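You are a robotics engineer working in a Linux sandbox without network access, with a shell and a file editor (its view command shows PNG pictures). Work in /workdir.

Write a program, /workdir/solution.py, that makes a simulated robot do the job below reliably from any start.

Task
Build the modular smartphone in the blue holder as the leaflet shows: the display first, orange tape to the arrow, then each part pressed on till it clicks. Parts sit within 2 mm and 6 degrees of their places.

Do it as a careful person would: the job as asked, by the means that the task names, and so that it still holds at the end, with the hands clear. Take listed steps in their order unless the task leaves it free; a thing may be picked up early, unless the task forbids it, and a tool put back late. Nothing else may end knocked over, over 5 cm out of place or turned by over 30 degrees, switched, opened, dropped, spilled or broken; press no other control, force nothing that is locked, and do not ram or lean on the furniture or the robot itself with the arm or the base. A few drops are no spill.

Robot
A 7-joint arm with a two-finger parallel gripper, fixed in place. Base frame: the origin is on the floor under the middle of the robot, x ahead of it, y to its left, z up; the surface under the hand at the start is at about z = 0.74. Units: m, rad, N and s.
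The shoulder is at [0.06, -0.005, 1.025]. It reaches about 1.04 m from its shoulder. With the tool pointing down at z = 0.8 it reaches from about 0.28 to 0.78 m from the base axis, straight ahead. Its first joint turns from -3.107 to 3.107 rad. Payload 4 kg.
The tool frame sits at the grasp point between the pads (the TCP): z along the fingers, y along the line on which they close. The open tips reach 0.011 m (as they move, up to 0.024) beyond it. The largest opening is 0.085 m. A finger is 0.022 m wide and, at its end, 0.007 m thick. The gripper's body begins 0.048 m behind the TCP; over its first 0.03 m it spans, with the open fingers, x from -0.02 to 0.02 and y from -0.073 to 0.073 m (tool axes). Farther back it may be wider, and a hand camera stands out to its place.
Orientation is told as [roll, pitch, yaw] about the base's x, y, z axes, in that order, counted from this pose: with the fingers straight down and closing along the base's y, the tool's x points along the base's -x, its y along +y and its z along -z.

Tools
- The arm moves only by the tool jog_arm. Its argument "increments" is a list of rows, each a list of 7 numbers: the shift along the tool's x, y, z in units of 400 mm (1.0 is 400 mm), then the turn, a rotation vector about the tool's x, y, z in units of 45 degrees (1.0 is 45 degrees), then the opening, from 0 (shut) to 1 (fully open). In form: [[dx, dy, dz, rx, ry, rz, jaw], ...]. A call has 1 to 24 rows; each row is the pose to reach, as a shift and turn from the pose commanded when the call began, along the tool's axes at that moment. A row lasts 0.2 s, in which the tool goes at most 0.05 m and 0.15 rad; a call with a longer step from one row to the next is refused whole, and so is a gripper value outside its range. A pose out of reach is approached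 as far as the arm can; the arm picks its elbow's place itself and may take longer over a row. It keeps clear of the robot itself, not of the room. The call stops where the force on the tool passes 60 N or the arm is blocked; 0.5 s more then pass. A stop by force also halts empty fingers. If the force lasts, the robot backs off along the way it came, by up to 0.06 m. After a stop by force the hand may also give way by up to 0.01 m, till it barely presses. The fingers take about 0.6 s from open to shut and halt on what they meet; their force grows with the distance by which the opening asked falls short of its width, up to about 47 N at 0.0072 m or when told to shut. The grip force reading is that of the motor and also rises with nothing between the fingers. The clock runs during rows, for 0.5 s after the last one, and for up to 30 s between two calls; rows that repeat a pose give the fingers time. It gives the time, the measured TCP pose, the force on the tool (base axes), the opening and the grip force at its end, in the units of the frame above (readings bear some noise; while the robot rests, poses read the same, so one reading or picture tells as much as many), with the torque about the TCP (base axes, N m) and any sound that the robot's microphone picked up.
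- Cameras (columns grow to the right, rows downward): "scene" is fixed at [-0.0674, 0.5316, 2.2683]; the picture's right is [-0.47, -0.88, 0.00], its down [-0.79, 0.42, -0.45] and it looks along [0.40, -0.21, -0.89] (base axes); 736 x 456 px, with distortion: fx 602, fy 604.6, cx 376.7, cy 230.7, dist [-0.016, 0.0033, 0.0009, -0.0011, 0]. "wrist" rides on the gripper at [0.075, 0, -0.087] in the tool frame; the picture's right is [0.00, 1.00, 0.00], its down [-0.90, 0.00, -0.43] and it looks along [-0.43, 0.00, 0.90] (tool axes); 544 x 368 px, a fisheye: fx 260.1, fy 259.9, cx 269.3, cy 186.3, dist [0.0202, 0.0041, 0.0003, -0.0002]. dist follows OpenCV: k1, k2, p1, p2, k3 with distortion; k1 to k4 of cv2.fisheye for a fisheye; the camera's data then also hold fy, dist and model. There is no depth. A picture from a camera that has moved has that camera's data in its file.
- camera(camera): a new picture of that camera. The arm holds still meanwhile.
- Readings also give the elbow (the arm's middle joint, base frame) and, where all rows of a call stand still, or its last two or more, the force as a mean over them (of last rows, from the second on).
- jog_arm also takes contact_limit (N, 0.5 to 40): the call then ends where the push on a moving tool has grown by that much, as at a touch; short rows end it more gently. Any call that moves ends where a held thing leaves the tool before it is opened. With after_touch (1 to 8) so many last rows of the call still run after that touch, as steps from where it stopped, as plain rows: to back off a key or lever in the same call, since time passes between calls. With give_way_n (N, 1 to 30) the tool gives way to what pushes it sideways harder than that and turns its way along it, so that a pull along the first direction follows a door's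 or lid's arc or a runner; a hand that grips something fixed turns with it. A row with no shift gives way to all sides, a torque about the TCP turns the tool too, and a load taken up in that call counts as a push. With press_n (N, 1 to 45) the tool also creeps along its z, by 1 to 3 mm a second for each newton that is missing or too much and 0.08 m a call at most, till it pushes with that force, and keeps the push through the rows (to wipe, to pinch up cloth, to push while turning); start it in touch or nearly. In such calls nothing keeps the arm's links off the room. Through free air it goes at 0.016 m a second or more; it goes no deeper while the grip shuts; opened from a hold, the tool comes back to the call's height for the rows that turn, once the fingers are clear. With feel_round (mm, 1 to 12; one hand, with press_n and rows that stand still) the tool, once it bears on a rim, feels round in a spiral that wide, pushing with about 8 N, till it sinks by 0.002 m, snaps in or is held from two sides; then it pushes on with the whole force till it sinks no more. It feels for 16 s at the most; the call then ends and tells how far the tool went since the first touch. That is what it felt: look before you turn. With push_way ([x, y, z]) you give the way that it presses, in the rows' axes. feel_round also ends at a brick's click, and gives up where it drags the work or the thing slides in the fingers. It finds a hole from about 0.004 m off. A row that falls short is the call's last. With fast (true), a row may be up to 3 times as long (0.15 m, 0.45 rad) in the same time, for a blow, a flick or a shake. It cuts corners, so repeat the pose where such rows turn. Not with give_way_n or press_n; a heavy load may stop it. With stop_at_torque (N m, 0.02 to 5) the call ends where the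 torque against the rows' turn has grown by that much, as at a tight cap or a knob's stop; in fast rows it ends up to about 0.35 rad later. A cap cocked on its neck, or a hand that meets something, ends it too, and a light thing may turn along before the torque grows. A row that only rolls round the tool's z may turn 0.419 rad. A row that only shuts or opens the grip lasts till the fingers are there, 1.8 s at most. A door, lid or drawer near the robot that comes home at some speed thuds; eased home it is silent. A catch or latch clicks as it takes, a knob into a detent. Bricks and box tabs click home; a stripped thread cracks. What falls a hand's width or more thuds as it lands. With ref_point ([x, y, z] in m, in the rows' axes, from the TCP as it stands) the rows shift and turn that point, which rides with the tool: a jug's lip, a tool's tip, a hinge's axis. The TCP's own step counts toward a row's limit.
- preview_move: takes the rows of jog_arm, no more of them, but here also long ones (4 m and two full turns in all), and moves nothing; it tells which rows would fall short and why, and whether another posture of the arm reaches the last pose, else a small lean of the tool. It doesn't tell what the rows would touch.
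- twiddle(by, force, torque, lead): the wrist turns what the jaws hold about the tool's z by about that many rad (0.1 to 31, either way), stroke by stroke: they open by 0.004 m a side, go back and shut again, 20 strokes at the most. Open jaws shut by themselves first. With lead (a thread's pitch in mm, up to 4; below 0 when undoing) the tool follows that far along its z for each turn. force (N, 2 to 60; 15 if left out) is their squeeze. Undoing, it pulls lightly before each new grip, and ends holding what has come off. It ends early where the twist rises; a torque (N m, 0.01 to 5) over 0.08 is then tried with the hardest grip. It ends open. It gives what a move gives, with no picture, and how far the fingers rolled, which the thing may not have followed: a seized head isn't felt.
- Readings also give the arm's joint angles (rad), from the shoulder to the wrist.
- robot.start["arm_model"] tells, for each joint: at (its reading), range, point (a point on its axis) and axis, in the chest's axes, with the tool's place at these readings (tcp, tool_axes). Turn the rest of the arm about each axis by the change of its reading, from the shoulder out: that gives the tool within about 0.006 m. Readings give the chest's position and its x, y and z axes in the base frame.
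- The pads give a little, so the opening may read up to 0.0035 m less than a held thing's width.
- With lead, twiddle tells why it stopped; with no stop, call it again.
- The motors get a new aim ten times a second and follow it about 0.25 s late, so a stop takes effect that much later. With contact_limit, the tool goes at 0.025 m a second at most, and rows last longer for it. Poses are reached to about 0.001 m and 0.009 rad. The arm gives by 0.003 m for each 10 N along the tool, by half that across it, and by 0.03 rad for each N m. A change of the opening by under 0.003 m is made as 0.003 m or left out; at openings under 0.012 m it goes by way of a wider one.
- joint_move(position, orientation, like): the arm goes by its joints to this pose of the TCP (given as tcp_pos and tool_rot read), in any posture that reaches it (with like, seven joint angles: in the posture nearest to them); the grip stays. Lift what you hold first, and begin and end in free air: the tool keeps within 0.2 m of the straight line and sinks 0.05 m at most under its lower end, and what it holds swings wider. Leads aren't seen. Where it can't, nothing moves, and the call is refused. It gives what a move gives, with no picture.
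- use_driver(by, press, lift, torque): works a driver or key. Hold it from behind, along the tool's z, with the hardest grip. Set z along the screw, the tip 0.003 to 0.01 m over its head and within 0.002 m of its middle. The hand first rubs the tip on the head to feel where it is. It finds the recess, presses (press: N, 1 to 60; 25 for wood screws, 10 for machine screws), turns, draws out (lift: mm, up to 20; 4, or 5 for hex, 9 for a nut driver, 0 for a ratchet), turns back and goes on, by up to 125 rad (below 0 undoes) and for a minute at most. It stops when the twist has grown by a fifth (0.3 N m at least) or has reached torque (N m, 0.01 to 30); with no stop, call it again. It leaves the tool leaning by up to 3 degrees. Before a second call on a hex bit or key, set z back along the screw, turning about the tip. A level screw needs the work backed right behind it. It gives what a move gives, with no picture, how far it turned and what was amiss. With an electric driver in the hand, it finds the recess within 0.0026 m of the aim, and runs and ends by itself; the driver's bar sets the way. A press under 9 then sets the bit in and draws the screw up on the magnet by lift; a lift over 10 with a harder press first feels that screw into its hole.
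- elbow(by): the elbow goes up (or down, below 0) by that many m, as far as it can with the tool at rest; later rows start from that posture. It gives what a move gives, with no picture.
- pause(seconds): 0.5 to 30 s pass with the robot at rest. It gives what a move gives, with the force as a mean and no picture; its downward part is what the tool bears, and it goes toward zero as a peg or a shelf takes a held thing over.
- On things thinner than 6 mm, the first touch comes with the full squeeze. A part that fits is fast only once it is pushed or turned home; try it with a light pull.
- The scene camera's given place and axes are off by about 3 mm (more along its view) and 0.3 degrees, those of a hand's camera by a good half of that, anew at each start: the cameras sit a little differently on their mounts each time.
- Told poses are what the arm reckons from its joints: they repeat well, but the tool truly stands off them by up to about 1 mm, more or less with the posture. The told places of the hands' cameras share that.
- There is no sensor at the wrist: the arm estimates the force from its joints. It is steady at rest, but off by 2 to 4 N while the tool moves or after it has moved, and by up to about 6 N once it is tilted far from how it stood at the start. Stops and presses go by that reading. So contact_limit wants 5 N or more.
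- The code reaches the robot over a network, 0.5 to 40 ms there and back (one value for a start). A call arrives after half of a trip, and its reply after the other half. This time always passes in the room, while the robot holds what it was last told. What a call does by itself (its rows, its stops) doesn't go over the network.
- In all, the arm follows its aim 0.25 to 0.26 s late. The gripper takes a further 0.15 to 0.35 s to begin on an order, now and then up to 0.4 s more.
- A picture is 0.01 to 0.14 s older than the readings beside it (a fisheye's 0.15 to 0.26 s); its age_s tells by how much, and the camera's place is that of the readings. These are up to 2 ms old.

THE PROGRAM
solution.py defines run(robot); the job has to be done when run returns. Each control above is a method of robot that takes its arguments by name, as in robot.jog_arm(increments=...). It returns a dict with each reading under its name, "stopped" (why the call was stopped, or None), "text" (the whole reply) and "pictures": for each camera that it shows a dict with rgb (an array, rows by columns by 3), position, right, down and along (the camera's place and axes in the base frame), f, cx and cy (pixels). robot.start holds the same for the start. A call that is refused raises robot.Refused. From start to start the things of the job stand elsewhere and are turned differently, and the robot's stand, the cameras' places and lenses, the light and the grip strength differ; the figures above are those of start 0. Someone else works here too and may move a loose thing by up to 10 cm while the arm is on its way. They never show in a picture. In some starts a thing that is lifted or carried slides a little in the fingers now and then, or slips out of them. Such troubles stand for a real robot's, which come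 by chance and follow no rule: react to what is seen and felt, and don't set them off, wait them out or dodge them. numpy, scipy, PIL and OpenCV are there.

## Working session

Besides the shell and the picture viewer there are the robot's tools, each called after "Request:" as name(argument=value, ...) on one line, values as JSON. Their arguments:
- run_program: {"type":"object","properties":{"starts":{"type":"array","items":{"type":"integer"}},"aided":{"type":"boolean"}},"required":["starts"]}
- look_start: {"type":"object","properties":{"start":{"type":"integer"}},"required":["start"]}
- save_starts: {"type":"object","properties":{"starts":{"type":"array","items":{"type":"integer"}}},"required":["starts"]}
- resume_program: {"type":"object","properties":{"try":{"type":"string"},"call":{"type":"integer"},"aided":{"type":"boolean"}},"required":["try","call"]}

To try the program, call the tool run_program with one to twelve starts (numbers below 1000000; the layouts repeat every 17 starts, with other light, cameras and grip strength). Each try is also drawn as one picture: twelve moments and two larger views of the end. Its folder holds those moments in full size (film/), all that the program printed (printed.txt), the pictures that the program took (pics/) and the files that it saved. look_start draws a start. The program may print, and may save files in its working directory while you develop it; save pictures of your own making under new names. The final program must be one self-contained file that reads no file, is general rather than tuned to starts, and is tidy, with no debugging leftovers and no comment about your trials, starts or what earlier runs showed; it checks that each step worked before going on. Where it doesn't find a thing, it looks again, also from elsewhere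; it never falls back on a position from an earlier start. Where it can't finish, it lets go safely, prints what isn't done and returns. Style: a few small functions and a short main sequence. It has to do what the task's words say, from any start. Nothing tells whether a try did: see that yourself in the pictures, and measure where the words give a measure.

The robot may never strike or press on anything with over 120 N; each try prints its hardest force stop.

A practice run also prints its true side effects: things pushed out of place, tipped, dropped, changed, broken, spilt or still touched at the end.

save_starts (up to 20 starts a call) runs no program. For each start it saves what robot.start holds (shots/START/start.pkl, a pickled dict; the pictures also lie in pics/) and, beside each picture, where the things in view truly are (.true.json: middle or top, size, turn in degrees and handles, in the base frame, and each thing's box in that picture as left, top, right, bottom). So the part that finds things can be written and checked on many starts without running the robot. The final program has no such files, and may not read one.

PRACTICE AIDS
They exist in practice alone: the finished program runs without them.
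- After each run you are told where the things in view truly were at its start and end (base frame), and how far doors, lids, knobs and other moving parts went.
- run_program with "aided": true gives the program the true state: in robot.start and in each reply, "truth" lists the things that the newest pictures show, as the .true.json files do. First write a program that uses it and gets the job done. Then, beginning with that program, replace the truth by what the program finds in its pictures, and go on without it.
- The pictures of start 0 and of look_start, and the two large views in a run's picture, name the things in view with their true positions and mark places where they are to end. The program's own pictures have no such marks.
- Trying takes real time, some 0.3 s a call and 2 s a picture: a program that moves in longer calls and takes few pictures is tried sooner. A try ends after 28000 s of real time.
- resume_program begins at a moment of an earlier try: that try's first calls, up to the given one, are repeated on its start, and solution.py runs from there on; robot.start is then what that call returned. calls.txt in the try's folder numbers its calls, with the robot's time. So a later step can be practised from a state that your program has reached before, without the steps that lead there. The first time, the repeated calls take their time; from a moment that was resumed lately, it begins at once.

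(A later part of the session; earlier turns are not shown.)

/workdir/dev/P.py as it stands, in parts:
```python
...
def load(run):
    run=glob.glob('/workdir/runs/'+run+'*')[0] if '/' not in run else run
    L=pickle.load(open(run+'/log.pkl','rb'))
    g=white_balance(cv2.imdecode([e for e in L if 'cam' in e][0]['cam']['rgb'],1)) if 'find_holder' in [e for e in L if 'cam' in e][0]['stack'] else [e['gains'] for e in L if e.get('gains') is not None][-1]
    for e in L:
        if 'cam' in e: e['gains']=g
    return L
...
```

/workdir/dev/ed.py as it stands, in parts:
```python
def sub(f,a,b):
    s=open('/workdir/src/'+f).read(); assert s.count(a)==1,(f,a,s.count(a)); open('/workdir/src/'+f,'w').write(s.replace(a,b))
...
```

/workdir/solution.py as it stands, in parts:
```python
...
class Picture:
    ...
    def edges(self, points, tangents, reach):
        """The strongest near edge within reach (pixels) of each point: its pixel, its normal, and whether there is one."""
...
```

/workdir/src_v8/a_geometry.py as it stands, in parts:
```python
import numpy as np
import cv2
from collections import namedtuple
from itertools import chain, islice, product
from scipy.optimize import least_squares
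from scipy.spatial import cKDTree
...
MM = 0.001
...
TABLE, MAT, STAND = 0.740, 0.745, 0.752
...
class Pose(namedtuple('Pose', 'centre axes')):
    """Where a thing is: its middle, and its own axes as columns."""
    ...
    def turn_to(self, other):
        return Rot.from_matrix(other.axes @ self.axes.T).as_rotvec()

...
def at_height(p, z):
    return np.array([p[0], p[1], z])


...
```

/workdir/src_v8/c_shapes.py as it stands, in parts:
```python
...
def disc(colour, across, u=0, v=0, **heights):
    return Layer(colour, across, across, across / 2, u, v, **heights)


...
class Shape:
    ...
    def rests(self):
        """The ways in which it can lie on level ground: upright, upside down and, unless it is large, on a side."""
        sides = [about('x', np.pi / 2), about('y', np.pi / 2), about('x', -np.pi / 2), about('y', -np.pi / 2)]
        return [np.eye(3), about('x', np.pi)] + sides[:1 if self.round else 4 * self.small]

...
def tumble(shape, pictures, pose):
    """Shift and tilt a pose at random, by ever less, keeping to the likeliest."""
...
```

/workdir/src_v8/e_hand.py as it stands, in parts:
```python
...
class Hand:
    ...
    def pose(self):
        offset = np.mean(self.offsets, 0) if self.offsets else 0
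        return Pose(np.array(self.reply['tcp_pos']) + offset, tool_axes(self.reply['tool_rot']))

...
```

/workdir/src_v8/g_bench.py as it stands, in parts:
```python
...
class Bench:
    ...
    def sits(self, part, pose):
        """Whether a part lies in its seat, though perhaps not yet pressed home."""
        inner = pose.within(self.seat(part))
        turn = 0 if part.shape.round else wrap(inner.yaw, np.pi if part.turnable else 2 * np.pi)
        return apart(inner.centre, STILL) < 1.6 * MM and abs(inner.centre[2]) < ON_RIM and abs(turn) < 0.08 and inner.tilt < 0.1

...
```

```bash
cd /workdir && cp solution.py /tmp/before.py && cat > /tmp/tidy.py <<'E'
exec(open('/workdir/dev/ed.py').read())
E
cat dev/ed.py; awk 'length($0)>130 {print FILENAME":"FNR": "$0}' src/*.py
```

```text
def sub(f,a,b):
    s=open('/workdir/src/'+f).read(); assert s.count(a)==1,(f,a,s.count(a)); open('/workdir/src/'+f,'w').write(s.replace(a,b))
def between(f,a,b,new):
    s=open('/workdir/src/'+f).read(); i=s.index(a); j=s.index(b,i) if b else len(s); open('/workdir/src/'+f,'w').write(s[:i]+new+s[j:])
src/c_shapes.py:110:         """The ways in which it may be found, likeliest first: rests, freedom, range of yaw, and a weight. If it has fallen, it may
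src/c_shapes.py:111:         be tilted, still turned about as it was, or, if it is small, lean half-way between two rests. Long things seldom tumble."""
src/d_parts.py:23:     Part('charging port', Shape(6, Layer('blue', 16, 14, 0.8), Layer('grey', 6.4, 8.4, 0.3, -4.8)), (-54, -2, 5), 0, 1.5, turnable=False),
src/d_parts.py:34:     Part('charging coil', Shape(5, Layer('black', 40, 45.6, 0.5, bottom=3.5), disc('copper', 36.4), disc('dark', 15)), (-12, 0, 8), 1, 0),
src/d_parts.py:35:     Part('back shell', Shape(10, Layer('teal', 134, 60, 7), disc('dark', 8.5, 55.5, 17), disc('dark', 8.5, 55.5, 1)), (0, 0, 5), 1, 3,
src/d_parts.py:37:     Part('camera bezel', Shape(4, Layer('grey', 17, 33, 3, top=3), disc('dark', 9, 0, 8), disc('dark', 9, 0, -8)), (55.5, 9, 15), 0, -2,
src/e_hand.py:72:             if count <= 24 and np.linalg.norm(goal.centre - self.pose.centre) < 4 * MM and np.abs(self.pose.turn_to(goal)).max() < 0.03:
src/e_hand.py:79:         self.note(self.robot.joint_move(position=[0.52, 0.12, 1.06], orientation=[0, 0.2, np.pi], like=[0.2, 0.3, 0, 1.2, 0, 1.3, 0]))
src/g_bench.py:88:             self.terrain.add(Layer('mat', *part.shape.size[:2] * STAND_SHARE / MM, 0, top=0), Pose(at_height(pose.centre, STAND), pose.axes))
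src/g_bench.py:106:         return np.vstack([places[on] + np.outer(self.terrain.under(places[on]), UP)] + [places[~on] + UP * z for z in (TABLE, MAT, STAND)])
src/g_bench.py:191:             found = sorted(search(shape, self.close, places, rests, freedom, turns), key=lambda at: -at[0] * self.solidity(shape, at[1]))
src/g_bench.py:198:                     mark, pose, expected = own, seen, weight == 1 and (self.sits(part, seen) or not near and self.on_stand(part, seen))
src/g_bench.py:212:         """Whether a pose isn't sunk in the terrain, and is held up by it on all sides or lies flat where a loose thing may bear it."""
src/h_grips.py:141:     later = [0.1 * abs(yaw - yaws.mean()) + bench.risk(grip_at(place, yaw + np.pi, RIGHTING_UP, 0.02, 0), 0.02) / 9 for yaw in yaws]
src/h_grips.py:148:                 yield cost + extra, way._replace(put=Pose(at_height(place - axes @ inner.centre, TABLE - (corners @ axes[2]).min()), axes))
src/h_grips.py:160:         total += np.interp(sunk, [0, 1, 11], [0, 1, 6]) + bench.risk(tool, way.width + 8 * MM) + 0.05 * abs(tool_angles(tool)[2] - 3.9)
```

```bash
cd /workdir && cat > /tmp/tidy.py <<'E'
exec(open('/workdir/dev/ed.py').read())
sub('a_geometry.py','import numpy as np\nimport cv2\nfrom collections import namedtuple\nfrom itertools import chain, islice, product\n',
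'''"""Builds the modular smartphone in the blue holder, in the leaflet's order.

The hand camera finds the holder and then each part, by fitting its shape to colours and edges. A part is gripped, set in its
seat and pressed till it is heard to click. One that is lost, tips over or doesn't click is looked for and fitted anew.
"""
from collections import namedtuple
from itertools import chain, islice, product

import cv2
import numpy as np
''')
sub('c_shapes.py','''and a weight. If it has fallen, it may
        be tilted, still turned about as it was, or, if it is small, lean half-way between two rests. Long things seldom tumble."""''',
'''and a weight. If it has fallen,
        it may be tilted, still turned about as it was, or, if it is small, lean half-way between two rests. Long things
        seldom tumble."""''')
sub('d_parts.py',"(-54, -2, 5), 0, 1.5, turnable=False),","(-54, -2, 5), 0, 1.5,\n         turnable=False),")
sub('d_parts.py',"disc('dark', 15)), (-12, 0, 8), 1, 0),","disc('dark', 15)),\n         (-12, 0, 8), 1, 0),")
sub('d_parts.py',"55.5, 1)), (0, 0, 5), 1, 3,\n         turnable=False),","55.5, 1)),\n         (0, 0, 5), 1, 3, turnable=False),")
sub('d_parts.py',"0, -8)), (55.5, 9, 15), 0, -2,\n         thin=True),","0, -8)),\n         (55.5, 9, 15), 0, -2, thin=True),")
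sub('e_hand.py',"< 4 * MM and np.abs(self.pose.turn_to(goal)).max() < 0.03:","< 4 * MM \\\n                    and np.abs(self.pose.turn_to(goal)).max() < 0.03:")
sub('e_hand.py',"orientation=[0, 0.2, np.pi], like=","orientation=[0, 0.2, np.pi],\n                                        like=")
sub('g_bench.py',"0, top=0), Pose(at_height(pose.centre, STAND)","0, top=0),\n                             Pose(at_height(pose.centre, STAND)")
sub('g_bench.py',"UP)] + [places[~on]","UP)]\n                         + [places[~on]")
sub('g_bench.py',"freedom, turns), key=lambda at","freedom, turns),\n                           key=lambda at")
sub('g_bench.py',"mark, pose, expected = own, seen, weight == 1 and (self.sits(part, seen) or not near","mark, pose, expected = own, seen, weight == 1 and (\n                        self.sits(part, seen) or not near")
sub('g_bench.py',"or lies flat where a loose thing may bear it.","or lies flat where a loose thing\n        may bear it.")
sub('h_grips.py',"0.02) / 9 for yaw in yaws]","0.02) / 9\n             for yaw in yaws]")
sub('h_grips.py',"way._replace(put=Pose(at_height(place","way._replace(\n                    put=Pose(at_height(place")
sub('h_grips.py',"way.width + 8 * MM) + 0.05 * abs","way.width + 8 * MM) \\\n            + 0.05 * abs")
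E
python3 /tmp/tidy.py && ./mk.sh final && awk 'length($0)>130' solution.py; python3 - <<'E'
import ast
def norm(p):
    t=ast.parse(open(p).read())
    for n in ast.walk(t):
        if isinstance(n,(ast.Module,ast.FunctionDef,ast.ClassDef)) and ast.get_docstring(n): n.body=n.body[1:]
    imports=sorted(ast.dump(n) for n in t.body if isinstance(n,(ast.Import,ast.ImportFrom)))
    t.body=[n for n in t.body if not isinstance(n,(ast.Import,ast.ImportFrom))]
    return imports,ast.dump(t)
print(norm('/tmp/before.py')==norm('/workdir/solution.py'))
E
cp -r src src_v9; cp solution.py data/final_v9.py; md5sum solution.py
```

```text
1436 solution.py
True
38008dea3e71e1bb32fd27cfd4431469  solution.py
```

Request:
run_program(starts=[140,141,142,143,144,145,146,147,148,149], aided=false)

```text
start 140: the program ran to its end; ended at 1469 s after 1187 calls; force stops 0; side effects: none; picture: runs/064_start140/film.png
truly, at the start (base frame, m): display module middle [0.508, 0.395, 0.753], turned -92.0 degrees; core frame middle [0.603, 0.392, 0.754], turned -92.0 degrees; speaker module middle [0.542, -0.007, 0.755], turned -88.0 degrees; charging port module middle [0.543, -0.059, 0.755], turned -88.0 degrees; vibration motor middle [0.544, -0.111, 0.755], turned -88.0 degrees; module bracket middle [0.721, -0.158, 0.754], turned -88.0 degrees; logic board middle [0.505, 0.281, 0.753], turned -92.0 degrees; processor shield middle [0.546, -0.163, 0.754], turned -88.0 degrees; radio shield middle [0.597, -0.005, 0.754], turned -88.0 degrees; sim holder middle [0.598, -0.057, 0.754], turned -88.0 degrees; wide camera middle [0.599, -0.109, 0.754], turned -88.0 degrees; zoom camera middle [0.601, -0.161, 0.754], turned -88.0 degrees; earpiece module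 middle [0.652, -0.004, 0.754], turned -88.0 degrees; slim battery middle [0.6, 0.278, 0.755], turned -92.0 degrees; charging coil middle [0.695, 0.275, 0.754], turned -92.0 degrees; teal back shell middle [0.698, 0.389, 0.755], turned -92.0 degrees
truly, at the end (base frame, m): display module middle [0.635, 0.145, 0.757], turned -90.0 degrees; core frame middle [0.635, 0.145, 0.761], turned -90.0 degrees; teal back shell middle [0.635, 0.145, 0.766], turned -90.0 degrees; camera bezel middle [0.644, 0.09, 0.773], turned -90.0 degrees; lens ring middle [0.636, 0.09, 0.776], turned -1.0 degrees; lens ring middle [0.652, 0.09, 0.776], turned -134.0 degrees; module parts board middle [0.639, -0.082, 0.748], turned -88.0 degrees; phone leaflet middle [0.886, 0.185, 0.873], turned -92.0 degrees; housing parts board middle [0.602, 0.352, 0.749], turned -92.0 degrees; spares board middle [0.61, -0.325, 0.749], turned -90.0 degrees

start 141: the program ran to its end; ended at 1268 s after 1021 calls; force stops 0; side effects: none; picture: runs/064_start141/film.png
truly, at the start (base frame, m): display module middle [0.512, 0.296, 0.753], turned -92.0 degrees; core frame middle [0.607, 0.293, 0.754], turned -92.0 degrees; speaker module middle [0.47, -0.115, 0.755], turned -82.0 degrees; charging port module middle [0.478, -0.166, 0.755], turned -82.0 degrees; vibration motor middle [0.485, -0.218, 0.755], turned -82.0 degrees; module bracket middle [0.666, -0.245, 0.754], turned -82.0 degrees; logic board middle [0.509, 0.182, 0.753], turned -92.0 degrees; processor shield middle [0.492, -0.269, 0.754], turned -82.0 degrees; radio shield middle [0.525, -0.107, 0.754], turned -82.0 degrees; sim holder middle [0.532, -0.159, 0.754], turned -82.0 degrees; wide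 camera middle [0.54, -0.21, 0.754], turned -82.0 degrees; zoom camera middle [0.547, -0.262, 0.754], turned -82.0 degrees; earpiece module middle [0.579, -0.099, 0.754], turned -82.0 degrees; slim battery middle [0.604, 0.18, 0.755], turned -92.0 degrees; charging coil middle [0.699, 0.177, 0.754], turned -92.0 degrees; teal back shell middle [0.702, 0.291, 0.755], turned -92.0 degrees
truly, at the end (base frame, m): display module middle [0.635, 0.045, 0.757], turned -90.0 degrees; core frame middle [0.635, 0.045, 0.761], turned -90.0 degrees; teal back shell middle [0.635, 0.045, 0.766], turned -90.0 degrees; camera bezel middle [0.644, -0.01, 0.773], turned -90.0 degrees; lens ring middle [0.636, -0.01, 0.776], turned -180.0 degrees; lens ring middle [0.652, -0.01, 0.776], turned 44.0 degrees; module parts board middle [0.575, -0.179, 0.748], turned -82.0 degrees; phone leaflet middle [0.891, 0.056, 0.873], turned -91.0 degrees; housing parts board middle [0.606, 0.254, 0.749], turned -92.0 degrees; spares board middle [0.61, -0.425, 0.749], turned -90.0 degrees

start 142: the program ran to its end; ended at 1382 s after 1075 calls; force stops 0; side effects: none; picture: runs/064_start142/film.png
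truly, at the start (base frame, m): display module middle [0.534, 0.496, 0.753], turned -91.0 degrees; core frame middle [0.629, 0.494, 0.754], turned -91.0 degrees; speaker module middle [0.542, 0.113, 0.755], turned -89.0 degrees; charging port module middle [0.543, 0.061, 0.755], turned -89.0 degrees; vibration motor middle [0.543, 0.009, 0.755], turned -89.0 degrees; module bracket middle [0.719, -0.041, 0.754], turned -89.0 degrees; logic board middle [0.532, 0.382, 0.753], turned -91.0 degrees; processor shield middle [0.544, -0.043, 0.754], turned -89.0 degrees; sim holder middle [0.598, 0.061, 0.754], turned -89.0 degrees; wide camera middle [0.598, 0.009, 0.754], turned -89.0 degrees; zoom camera middle [0.599, -0.043, 0.754], turned -89.0 degrees; earpiece module middle [0.652, 0.114, 0.754], turned -89.0 degrees; slim battery middle [0.627, 0.38, 0.755], turned -91.0 degrees; charging coil middle [0.722, 0.378, 0.754], turned -91.0 degrees; teal back shell middle [0.724, 0.492, 0.755], turned -91.0 degrees; camera bezel middle [0.718, 0.037, 0.754], turned -89.0 degrees
truly, at the end (base frame, m): display module middle [0.685, 0.245, 0.757], turned -90.0 degrees; core frame middle [0.685, 0.245, 0.761], turned -90.0 degrees; teal back shell middle [0.685, 0.245, 0.766], turned -90.0 degrees; camera bezel middle [0.694, 0.19, 0.773], turned -90.0 degrees; lens ring middle [0.702, 0.19, 0.776], turned -96.0 degrees; lens ring middle [0.686, 0.19, 0.776], turned 43.0 degrees; module parts board middle [0.638, 0.036, 0.748], turned -89.0 degrees; phone leaflet middle [0.908, 0.236, 0.873], turned -95.0 degrees; housing parts board middle [0.629, 0.454, 0.749], turned -91.0 degrees; spares board middle [0.66, -0.225, 0.749], turned -90.0 degrees

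start 143: the program ran to its end; ended at 1380 s after 1109 calls; force stops 0; side effects: none; picture: runs/064_start143/film.png
truly, at the start (base frame, m): display module middle [0.478, 0.381, 0.753], turned -88.0 degrees; core frame middle [0.573, 0.385, 0.754], turned -88.0 degrees; speaker module middle [0.487, -0.005, 0.755], turned -90.0 degrees; charging port module middle [0.487, -0.057, 0.755], turned -90.0 degrees; vibration motor middle [0.487, -0.109, 0.755], turned -90.0 degrees; module bracket middle [0.662, -0.161, 0.754], turned -90.0 degrees; logic board middle [0.483, 0.267, 0.753], turned -88.0 degrees; processor shield middle [0.487, -0.161, 0.754], turned -90.0 degrees; radio shield middle [0.542, -0.005, 0.754], turned -90.0 degrees; sim holder middle [0.542, -0.057, 0.754], turned -90.0 degrees; wide camera middle [0.542, -0.109, 0.754], turned -90.0 degrees; zoom camera middle [0.542, -0.161, 0.754], turned -90.0 degrees; earpiece module middle [0.597, -0.005, 0.754], turned -90.0 degrees; slim battery middle [0.578, 0.271, 0.755], turned -88.0 degrees; charging coil middle [0.673, 0.275, 0.754], turned -88.0 degrees; teal back shell middle [0.668, 0.389, 0.755], turned -88.0 degrees
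truly, at the end (base frame, m): display module middle [0.585, 0.145, 0.757], turned -90.0 degrees; core frame middle [0.585, 0.145, 0.761], turned -90.0 degrees; teal back shell middle [0.585, 0.145, 0.766], turned -90.0 degrees; camera bezel middle [0.594, 0.09, 0.773], turned -90.0 degrees; lens ring middle [0.602, 0.09, 0.776], turned 0.0 degrees; lens ring middle [0.586, 0.09, 0.776], turned -46.0 degrees; module parts board middle [0.582, -0.083, 0.748], turned -90.0 degrees; phone leaflet middle [0.839, 0.145, 0.873], turned -90.0 degrees; housing parts board middle [0.575, 0.345, 0.749], turned -88.0 degrees; spares board middle [0.56, -0.325, 0.749], turned -90.0 degrees

start 144: the program ran to its end; ended at 2532 s after 1805 calls; force stops 1, the hardest at 60 N; side effects: none; picture: runs/064_start144/film.png
truly, at the start (base frame, m): display module middle [0.485, 0.348, 0.753], turned -92.0 degrees; core frame middle [0.58, 0.345, 0.754], turned -92.0 degrees; speaker module middle [0.453, -0.067, 0.755], turned -80.0 degrees; charging port module middle [0.462, -0.118, 0.755], turned -80.0 degrees; vibration motor middle [0.471, -0.169, 0.755], turned -80.0 degrees; module bracket middle [0.652, -0.19, 0.754], turned -80.0 degrees; logic board middle [0.482, 0.234, 0.753], turned -92.0 degrees; processor shield middle [0.48, -0.221, 0.754], turned -80.0 degrees; radio shield middle [0.507, -0.057, 0.754], turned -80.0 degrees; sim holder middle [0.516, -0.109, 0.754], turned -80.0 degrees; wide camera middle [0.525, -0.16, 0.754], turned -80.0 degrees; zoom camera middle [0.534, -0.211, 0.754], turned -80.0 degrees; earpiece module middle [0.561, -0.048, 0.754], turned -80.0 degrees; slim battery middle [0.577, 0.231, 0.755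], turned -92.0 degrees; charging coil middle [0.672, 0.229, 0.754], turned -92.0 degrees; teal back shell middle [0.675, 0.343, 0.755], turned -92.0 degrees
truly, at the end (base frame, m): display module middle [0.585, 0.095, 0.757], turned -90.0 degrees; core frame middle [0.585, 0.095, 0.761], turned -90.0 degrees; teal back shell middle [0.585, 0.095, 0.766], turned -90.0 degrees; camera bezel middle [0.594, 0.04, 0.773], turned -90.0 degrees; lens ring middle [0.586, 0.04, 0.776], turned -137.0 degrees; lens ring middle [0.602, 0.04, 0.776], turned 141.0 degrees; module parts board middle [0.56, -0.127, 0.748], turned -80.0 degrees; phone leaflet middle [0.842, 0.104, 0.873], turned -91.0 degrees; housing parts board middle [0.579, 0.305, 0.749], turned -92.0 degrees; spares board middle [0.56, -0.375, 0.749], turned -90.0 degrees

start 145: the program ran to its end; ended at 2114 s after 1555 calls; force stops 0; side effects: none; picture: runs/064_start145/film.png
truly, at the start (base frame, m): display module middle [0.535, 0.336, 0.753], turned -91.0 degrees; core frame middle [0.629, 0.335, 0.754], turned -91.0 degrees; speaker module middle [0.54, -0.041, 0.755], turned -83.0 degrees; charging port module middle [0.546, -0.093, 0.755], turned -83.0 degrees; vibration motor middle [0.552, -0.144, 0.755], turned -83.0 degrees; module bracket middle [0.732, -0.175, 0.754], turned -83.0 degrees; logic board middle [0.533, 0.222, 0.753], turned -91.0 degrees; processor shield middle [0.559, -0.196, 0.754], turned -83.0 degrees; radio shield middle [0.594, -0.034, 0.754], turned -83.0 degrees; sim holder middle [0.601, -0.086, 0.754], turned -83.0 degrees; wide camera middle [0.607, -0.138, 0.754], turned -83.0 degrees; zoom camera middle [0.613, -0.189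, 0.754], turned -83.0 degrees; earpiece module middle [0.649, -0.028, 0.754], turned -83.0 degrees; slim battery middle [0.628, 0.221, 0.755], turned -91.0 degrees; charging coil middle [0.723, 0.219, 0.754], turned -91.0 degrees; teal back shell middle [0.724, 0.333, 0.755], turned -91.0 degrees
truly, at the end (base frame, m): display module middle [0.685, 0.095, 0.757], turned -90.0 degrees; core frame middle [0.685, 0.095, 0.761], turned -90.0 degrees; teal back shell middle [0.685, 0.095, 0.766], turned -90.0 degrees; camera bezel middle [0.694, 0.04, 0.773], turned -90.0 degrees; lens ring middle [0.686, 0.04, 0.776], turned 5.0 degrees; lens ring middle [0.702, 0.04, 0.776], turned 40.0 degrees; module parts board middle [0.644, -0.107, 0.748], turned -83.0 degrees; phone leaflet middle [0.914, 0.141, 0.873], turned -86.0 degrees; housing parts board middle [0.629, 0.295, 0.749], turned -91.0 degrees; spares board middle [0.66, -0.375, 0.749], turned -90.0 degrees

start 146: the program ran to its end; ended at 1551 s after 1227 calls; force stops 0; side effects: none; picture: runs/064_start146/film.png
truly, at the start (base frame, m): display module middle [0.565, 0.397, 0.753], turned -90.0 degrees; core frame middle [0.66, 0.397, 0.754], turned -90.0 degrees; speaker module middle [0.539, 0.031, 0.755], turned -90.0 degrees; charging port module middle [0.54, -0.021, 0.755], turned -90.0 degrees; vibration motor middle [0.54, -0.073, 0.755], turned -90.0 degrees; module bracket middle [0.716, -0.123, 0.754], turned -90.0 degrees; logic board middle [0.565, 0.283, 0.753], turned -90.0 degrees; processor shield middle [0.541, -0.125, 0.754], turned -90.0 degrees; radio shield middle [0.594, 0.032, 0.754], turned -90.0 degrees; sim holder middle [0.595,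 -0.02, 0.754], turned -90.0 degrees; wide camera middle [0.595, -0.072, 0.754], turned -90.0 degrees; zoom camera middle [0.596, -0.124, 0.754], turned -90.0 degrees; earpiece module middle [0.649, 0.032, 0.754], turned -90.0 degrees; slim battery middle [0.66, 0.283, 0.755], turned -90.0 degrees; charging coil middle [0.755, 0.283, 0.754], turned -90.0 degrees; teal back shell middle [0.755, 0.397, 0.755], turned -90.0 degrees
truly, at the end (base frame, m): display module middle [0.685, 0.145, 0.757], turned -90.0 degrees; core frame middle [0.685, 0.145, 0.761], turned -90.0 degrees; teal back shell middle [0.685, 0.145, 0.766], turned -90.0 degrees; camera bezel middle [0.694, 0.09, 0.773], turned -90.0 degrees; lens ring middle [0.702, 0.09, 0.776], turned -88.0 degrees; lens ring middle [0.686, 0.09, 0.776], turned 50.0 degrees; module parts board middle [0.635, -0.046, 0.748], turned -90.0 degrees; phone leaflet middle [0.933, 0.158, 0.873], turned -92.0 degrees; housing parts board middle [0.661, 0.357, 0.749], turned -90.0 degrees; spares board middle [0.66, -0.325, 0.749], turned -90.0 degrees

start 147: the program ran to its end; ended at 1340 s after 1108 calls; force stops 0; side effects: none; picture: runs/064_start147/film.png
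truly, at the start (base frame, m): display module middle [0.419, 0.447, 0.753], turned -91.0 degrees; core frame middle [0.514, 0.445, 0.754], turned -91.0 degrees; speaker module middle [0.441, 0.05, 0.755], turned -90.0 degrees; charging port module middle [0.441, -0.002, 0.755], turned -90.0 degrees; vibration motor middle [0.442, -0.054, 0.755], turned -90.0 degrees; module bracket middle [0.617, -0.105, 0.754], turned -90.0 degrees; logic board middle [0.417, 0.333, 0.753], turned -91.0 degrees; processor shield middle [0.442, -0.106, 0.754], turned -90.0 degrees; radio shield middle [0.496, 0.05, 0.754], turned -90.0 degrees; sim holder middle [0.496, -0.002, 0.754], turned -90.0 degrees; wide camera middle [0.497, -0.054, 0.754], turned -90.0 degrees; zoom camera middle [0.497, -0.106, 0.754], turned -90.0 degrees; earpiece module middle [0.551, 0.051, 0.754], turned -90.0 degrees; slim battery middle [0.512, 0.331, 0.755], turned -91.0 degrees; charging coil middle [0.607, 0.328, 0.754], turned -91.0 degrees; teal back shell middle [0.609, 0.442, 0.755], turned -91.0 degrees
truly, at the end (base frame, m): display module middle [0.535, 0.195, 0.757], turned -90.0 degrees; core frame middle [0.535, 0.195, 0.761], turned -90.0 degrees; teal back shell middle [0.535, 0.195, 0.766], turned -90.0 degrees; camera bezel middle [0.544, 0.14, 0.773], turned -90.0 degrees; lens ring middle [0.552, 0.14, 0.776], turned 41.0 degrees; lens ring middle [0.536, 0.14, 0.776], turned -180.0 degrees; module parts board middle [0.537, -0.027, 0.748], turned -90.0 degrees; phone leaflet middle [0.791, 0.174, 0.873], turned -91.0 degrees; housing parts board middle [0.513, 0.405, 0.749], turned -91.0 degrees; spares board middle [0.51, -0.275, 0.749], turned -90.0 degrees

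start 148: the program ran to its end; ended at 1280 s after 1024 calls; force stops 1, the hardest at 60 N; side effects: none; picture: runs/064_start148/film.png
truly, at the start (base frame, m): display module middle [0.556, 0.438, 0.753], turned -87.0 degrees; core frame middle [0.651, 0.443, 0.754], turned -87.0 degrees; speaker module middle [0.552, 0.079, 0.755], turned -101.0 degrees; charging port module middle [0.542, 0.028, 0.755], turned -101.0 degrees; module bracket middle [0.694, -0.108, 0.754], turned -101.0 degrees; logic board middle [0.561, 0.324, 0.753], turned -87.0 degrees; processor shield middle [0.522, -0.074, 0.754], turned -101.0 degrees; sim holder middle [0.596, 0.017, 0.754], turned -101.0 degrees; wide camera middle [0.586, -0.034, 0.754], turned -101.0 degrees; earpiece module middle [0.66, 0.058, 0.754], turned -101.0 degrees; slim battery middle [0.656, 0.329, 0.755], turned -87.0 degrees; charging coil middle [0.751, 0.333, 0.754], turned -87.0 degrees; teal back shell middle [0.746, 0.447, 0.755], turned -87.0 degrees; camera bezel middle [0.709, -0.031, 0.754], turned -101.0 degrees; module parts board middle [0.63, -0.016, 0.748], turned -101.0 degrees
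truly, at the end (base frame, m): display module middle [0.685, 0.195, 0.757], turned -90.0 degrees; core frame middle [0.685, 0.195, 0.761], turned -90.0 degrees; teal back shell middle [0.685, 0.195, 0.766], turned -90.0 degrees; camera bezel middle [0.694, 0.14, 0.773], turned -90.0 degrees; lens ring middle [0.702, 0.14, 0.776], turned -136.0 degrees; lens ring middle [0.686, 0.14, 0.776], turned 178.0 degrees; module parts board middle [0.63, -0.016, 0.748], turned -101.0 degrees; phone leaflet middle [0.939, 0.195, 0.873], turned -90.0 degrees; housing parts board middle [0.653, 0.403, 0.749], turned -87.0 degrees; spares board middle [0.66, -0.275, 0.749], turned -90.0 degrees

start 149: the program ran to its end; ended at 1959 s after 1445 calls; force stops 2, the hardest at 60 N; side effects: none; picture: runs/064_start149/film.png
truly, at the start (base frame, m): display module middle [0.473, 0.333, 0.753], turned -90.0 degrees; core frame middle [0.568, 0.333, 0.754], turned -90.0 degrees; speaker module middle [0.438, -0.037, 0.755], turned -87.0 degrees; charging port module middle [0.441, -0.089, 0.755], turned -87.0 degrees; vibration motor middle [0.443, -0.141, 0.755], turned -87.0 degrees; module bracket middle [0.62, -0.185, 0.754], turned -87.0 degrees; logic board middle [0.472, 0.219, 0.753], turned -90.0 degrees; processor shield middle [0.445, -0.193, 0.754], turned -87.0 degrees; radio shield middle [0.493, -0.035, 0.754], turned -87.0 degrees; sim holder middle [0.496, -0.087, 0.754], turned -87.0 degrees; wide camera middle [0.498, -0.139, 0.754], turned -87.0 degrees; zoom camera middle [0.5, -0.191, 0.754], turned -87.0 degrees; earpiece module middle [0.548, -0.032, 0.754], turned -87.0 degrees; slim battery middle [0.567, 0.219,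 0.755], turned -90.0 degrees; charging coil middle [0.662, 0.218, 0.754], turned -90.0 degrees; teal back shell middle [0.663, 0.332, 0.755], turned -90.0 degrees
truly, at the end (base frame, m): display module middle [0.585, 0.095, 0.757], turned -90.0 degrees; core frame middle [0.585, 0.095, 0.761], turned -90.0 degrees; teal back shell middle [0.585, 0.095, 0.766], turned -90.0 degrees; camera bezel middle [0.594, 0.04, 0.773], turned -91.0 degrees; lens ring middle [0.602, 0.04, 0.776], turned 50.0 degrees; lens ring middle [0.586, 0.04, 0.776], turned -130.0 degrees; module parts board middle [0.537, -0.111, 0.748], turned -87.0 degrees; phone leaflet middle [0.831, 0.039, 0.873], turned -91.0 degrees; housing parts board middle [0.568, 0.294, 0.749], turned -90.0 degrees; spares board middle [0.56, -0.375, 0.749], turned -90.0 degrees
```

```bash
cd /workdir; md5sum solution.py; for d in runs/064_*; do echo "$d printed: $(wc -c < $d/printed.txt) bytes; $(ls $d | tr '\n' ' ')"; done; head -c 600 runs/064_start144/printed.txt; echo; sed -n '1,4p;300,304p' runs/064_start144/calls.txt | cut -c1-300
```

```text
38008dea3e71e1bb32fd27cfd4431469  solution.py
runs/064_start140 printed: 0 bytes; calls.txt film film.png pics printed.txt solution.py 
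runs/064_start141 printed: 0 bytes; calls.txt film film.png pics printed.txt solution.py 
runs/064_start142 printed: 0 bytes; calls.txt film film.png pics printed.txt solution.py 
runs/064_start143 printed: 0 bytes; calls.txt film film.png pics printed.txt solution.py 
runs/064_start144 printed: 0 bytes; calls.txt film film.png pics printed.txt solution.py 
runs/064_start145 printed: 0 bytes; calls.txt film film.png pics printed.txt solution.py 
runs/064_start146 printed: 0 bytes; calls.txt film film.png pics printed.txt solution.py 
runs/064_start147 printed: 0 bytes; calls.txt film film.png pics printed.txt solution.py 
runs/064_start148 printed: 0 bytes; calls.txt film film.png pics printed.txt solution.py 
runs/064_start149 printed: 0 bytes; calls.txt film film.png pics printed.txt solution.py 

1 6.8 s joint_move
2 8.4 s jog_arm
3 9.4 s pause
4 9.4 s camera
300 377.0 s jog_arm
301 378.4 s jog_arm
302 382.4 s jog_arm
303 383.4 s pause
304 383.5 s camera
```

View /workdir/runs/064_start144/film.png

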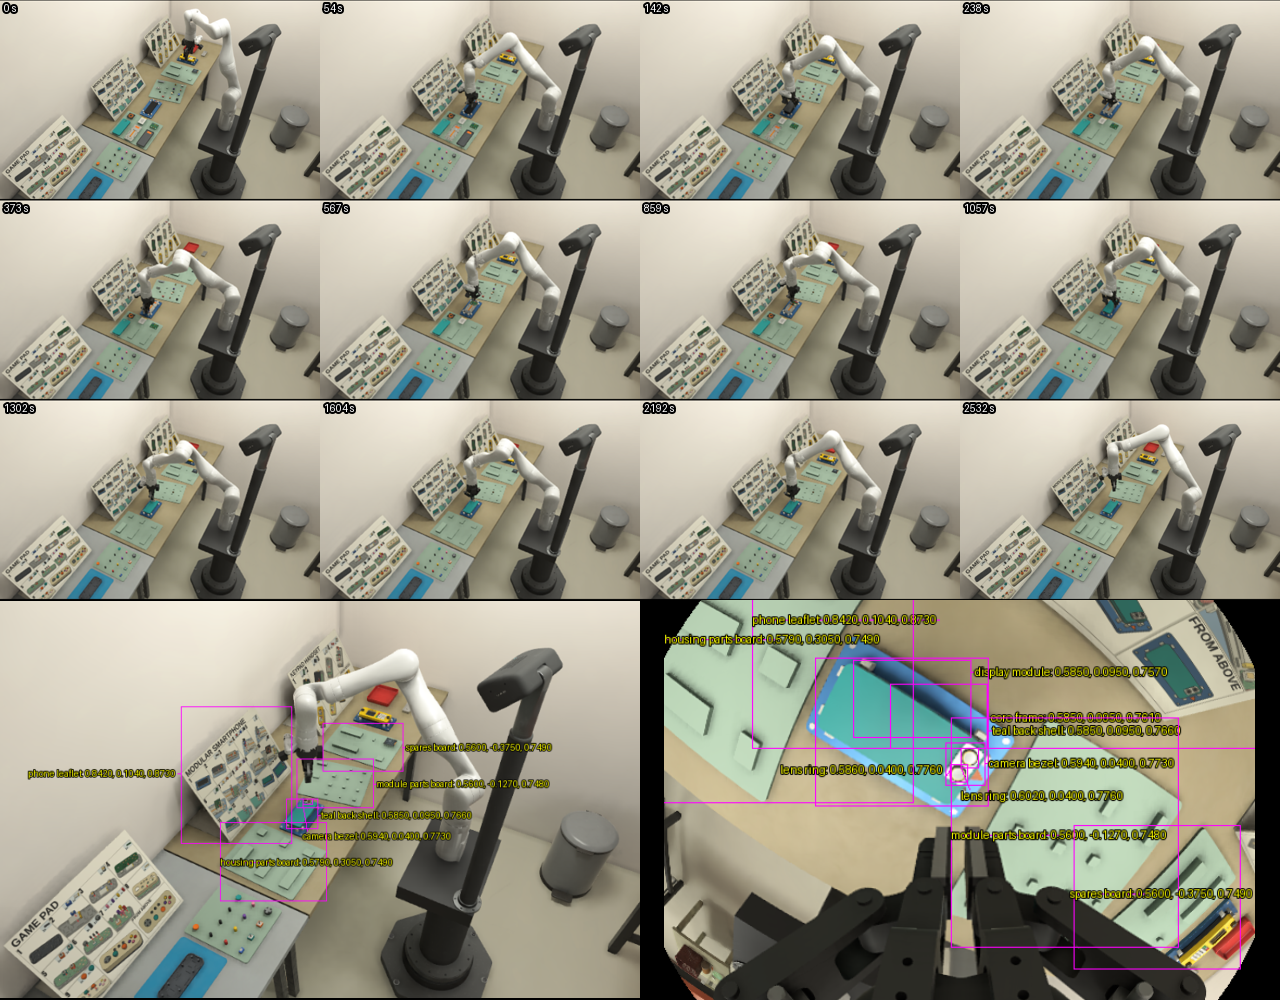

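```bash
cd /workdir && awk '{$1="";$2="";print}' runs/064_*/calls.txt | sort | uniq -c | sort -rn | head -20; for d in runs/064_*; do echo "$d cameras $(grep -c camera $d/calls.txt) pics $(ls $d/pics/*.png | wc -l)"; done; ls runs/064_start144/pics | head -8; cat runs/064_start144/pics/$(ls runs/064_start144/pics | grep json | sed -n 20p); ls runs/064_start144/film
```

```text
  10424   s jog_arm
   1055   s pause
   1055   s camera
     22   s joint_move
runs/064_start140 cameras 134 pics 136
runs/064_start141 cameras 90 pics 92
runs/064_start142 cameras 90 pics 92
runs/064_start143 cameras 93 pics 95
runs/064_start144 cameras 132 pics 134
runs/064_start145 cameras 120 pics 122
runs/064_start146 cameras 99 pics 101
runs/064_start147 cameras 93 pics 95
runs/064_start148 cameras 90 pics 92
runs/064_start149 cameras 114 pics 116
000_scene.json
000_scene.png
000_wrist.json
000_wrist.png
005_wrist.json
005_wrist.png
009_wrist.json
009_wrist.png
{"position": [0.5901, -0.0535, 0.9792], "right": [-0.0006, -1.0, 0.0041], "down": [-0.999, 0.0008, 0.0454], "along": [-0.0454, -0.0041, -0.999], "f": 260.1, "cx": 269.3, "cy": 186.3, "fy": 259.9, "dist": [0.0202, 0.0041, 0.0003, -0.0002], "model": "fisheye", "age_s": 0.222}00_0s.png
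01_54s.png
02_142s.png
03_238s.png
04_373s.png
05_567s.png
06_859s.png
07_1057s.png
08_1302s.png
09_1604s.png
10_2192s.png
11_2532s.png
```

```bash
cd /workdir && cat > dev/sheet_final.py <<'E'
import sys,glob,json,cv2,numpy as np
def sheet(run,out,lo=0,hi=10**9):
    fs=sorted(glob.glob(f'runs/{run}/pics/*_wrist.png'),key=lambda f:int(f.split('/')[-1].split('_')[0]))[22:]
    ns=[int(f.split('/')[-1].split('_')[0]) for f in fs]
    tiles=[]
    for i,f in enumerate(fs):
        if (i+1<len(fs) and ns[i+1]-ns[i]<9 and json.load(open(f[:-3]+'json'))['position'][2]<0.945 and (i<2 or not(ns[i]-ns[i-1]<9 and ns[i-1]-ns[i-2]<9 and (i-last)%3==0))): continue
        last=i
        if not lo<=ns[i]<=hi: continue
        im=cv2.imread(f)[70:290,150:390].copy()
        cv2.putText(im,str(ns[i]),(2,16),0,0.6,(0,0,255),2); tiles.append(im)
    return tiles
run=sys.argv[1]
fs=sorted(glob.glob(f'runs/{run}/pics/*_wrist.png'),key=lambda f:int(f.split('/')[-1].split('_')[0]))[22:]
ns=[int(f.split('/')[-1].split('_')[0]) for f in fs]; P=[np.array(json.load(open(f[:-3]+'json'))['position']) for f in fs]
keep=[i for i in range(2,len(fs)) if abs(abs(P[i-1][1]-P[i-2][1])-0.17)<0.012 and abs((P[i-1][1]+P[i-2][1])/2-P[i][1])<0.012]
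tiles=[]
for i in keep:
    im=cv2.resize(cv2.imread(fs[i])[90:270,170:370],(180,162),interpolation=cv2.INTER_AREA); cv2.putText(im,str(ns[i]),(2,16),0,0.6,(0,0,255),2); tiles.append(im)
while len(tiles)%8: tiles.append(np.zeros_like(tiles[0]))
cv2.imwrite(f'view/final_{run}.png',np.vstack([np.hstack(tiles[k:k+8]) for k in range(0,len(tiles),8)])); print(run,len(keep))
E
for s in 140 143 144 145 146 147 149; do python3 dev/sheet_final.py 064_start$s; done
```

```text
064_start140 34
064_start143 24
064_start144 37
064_start145 33
064_start146 26
064_start147 24
064_start149 31
```

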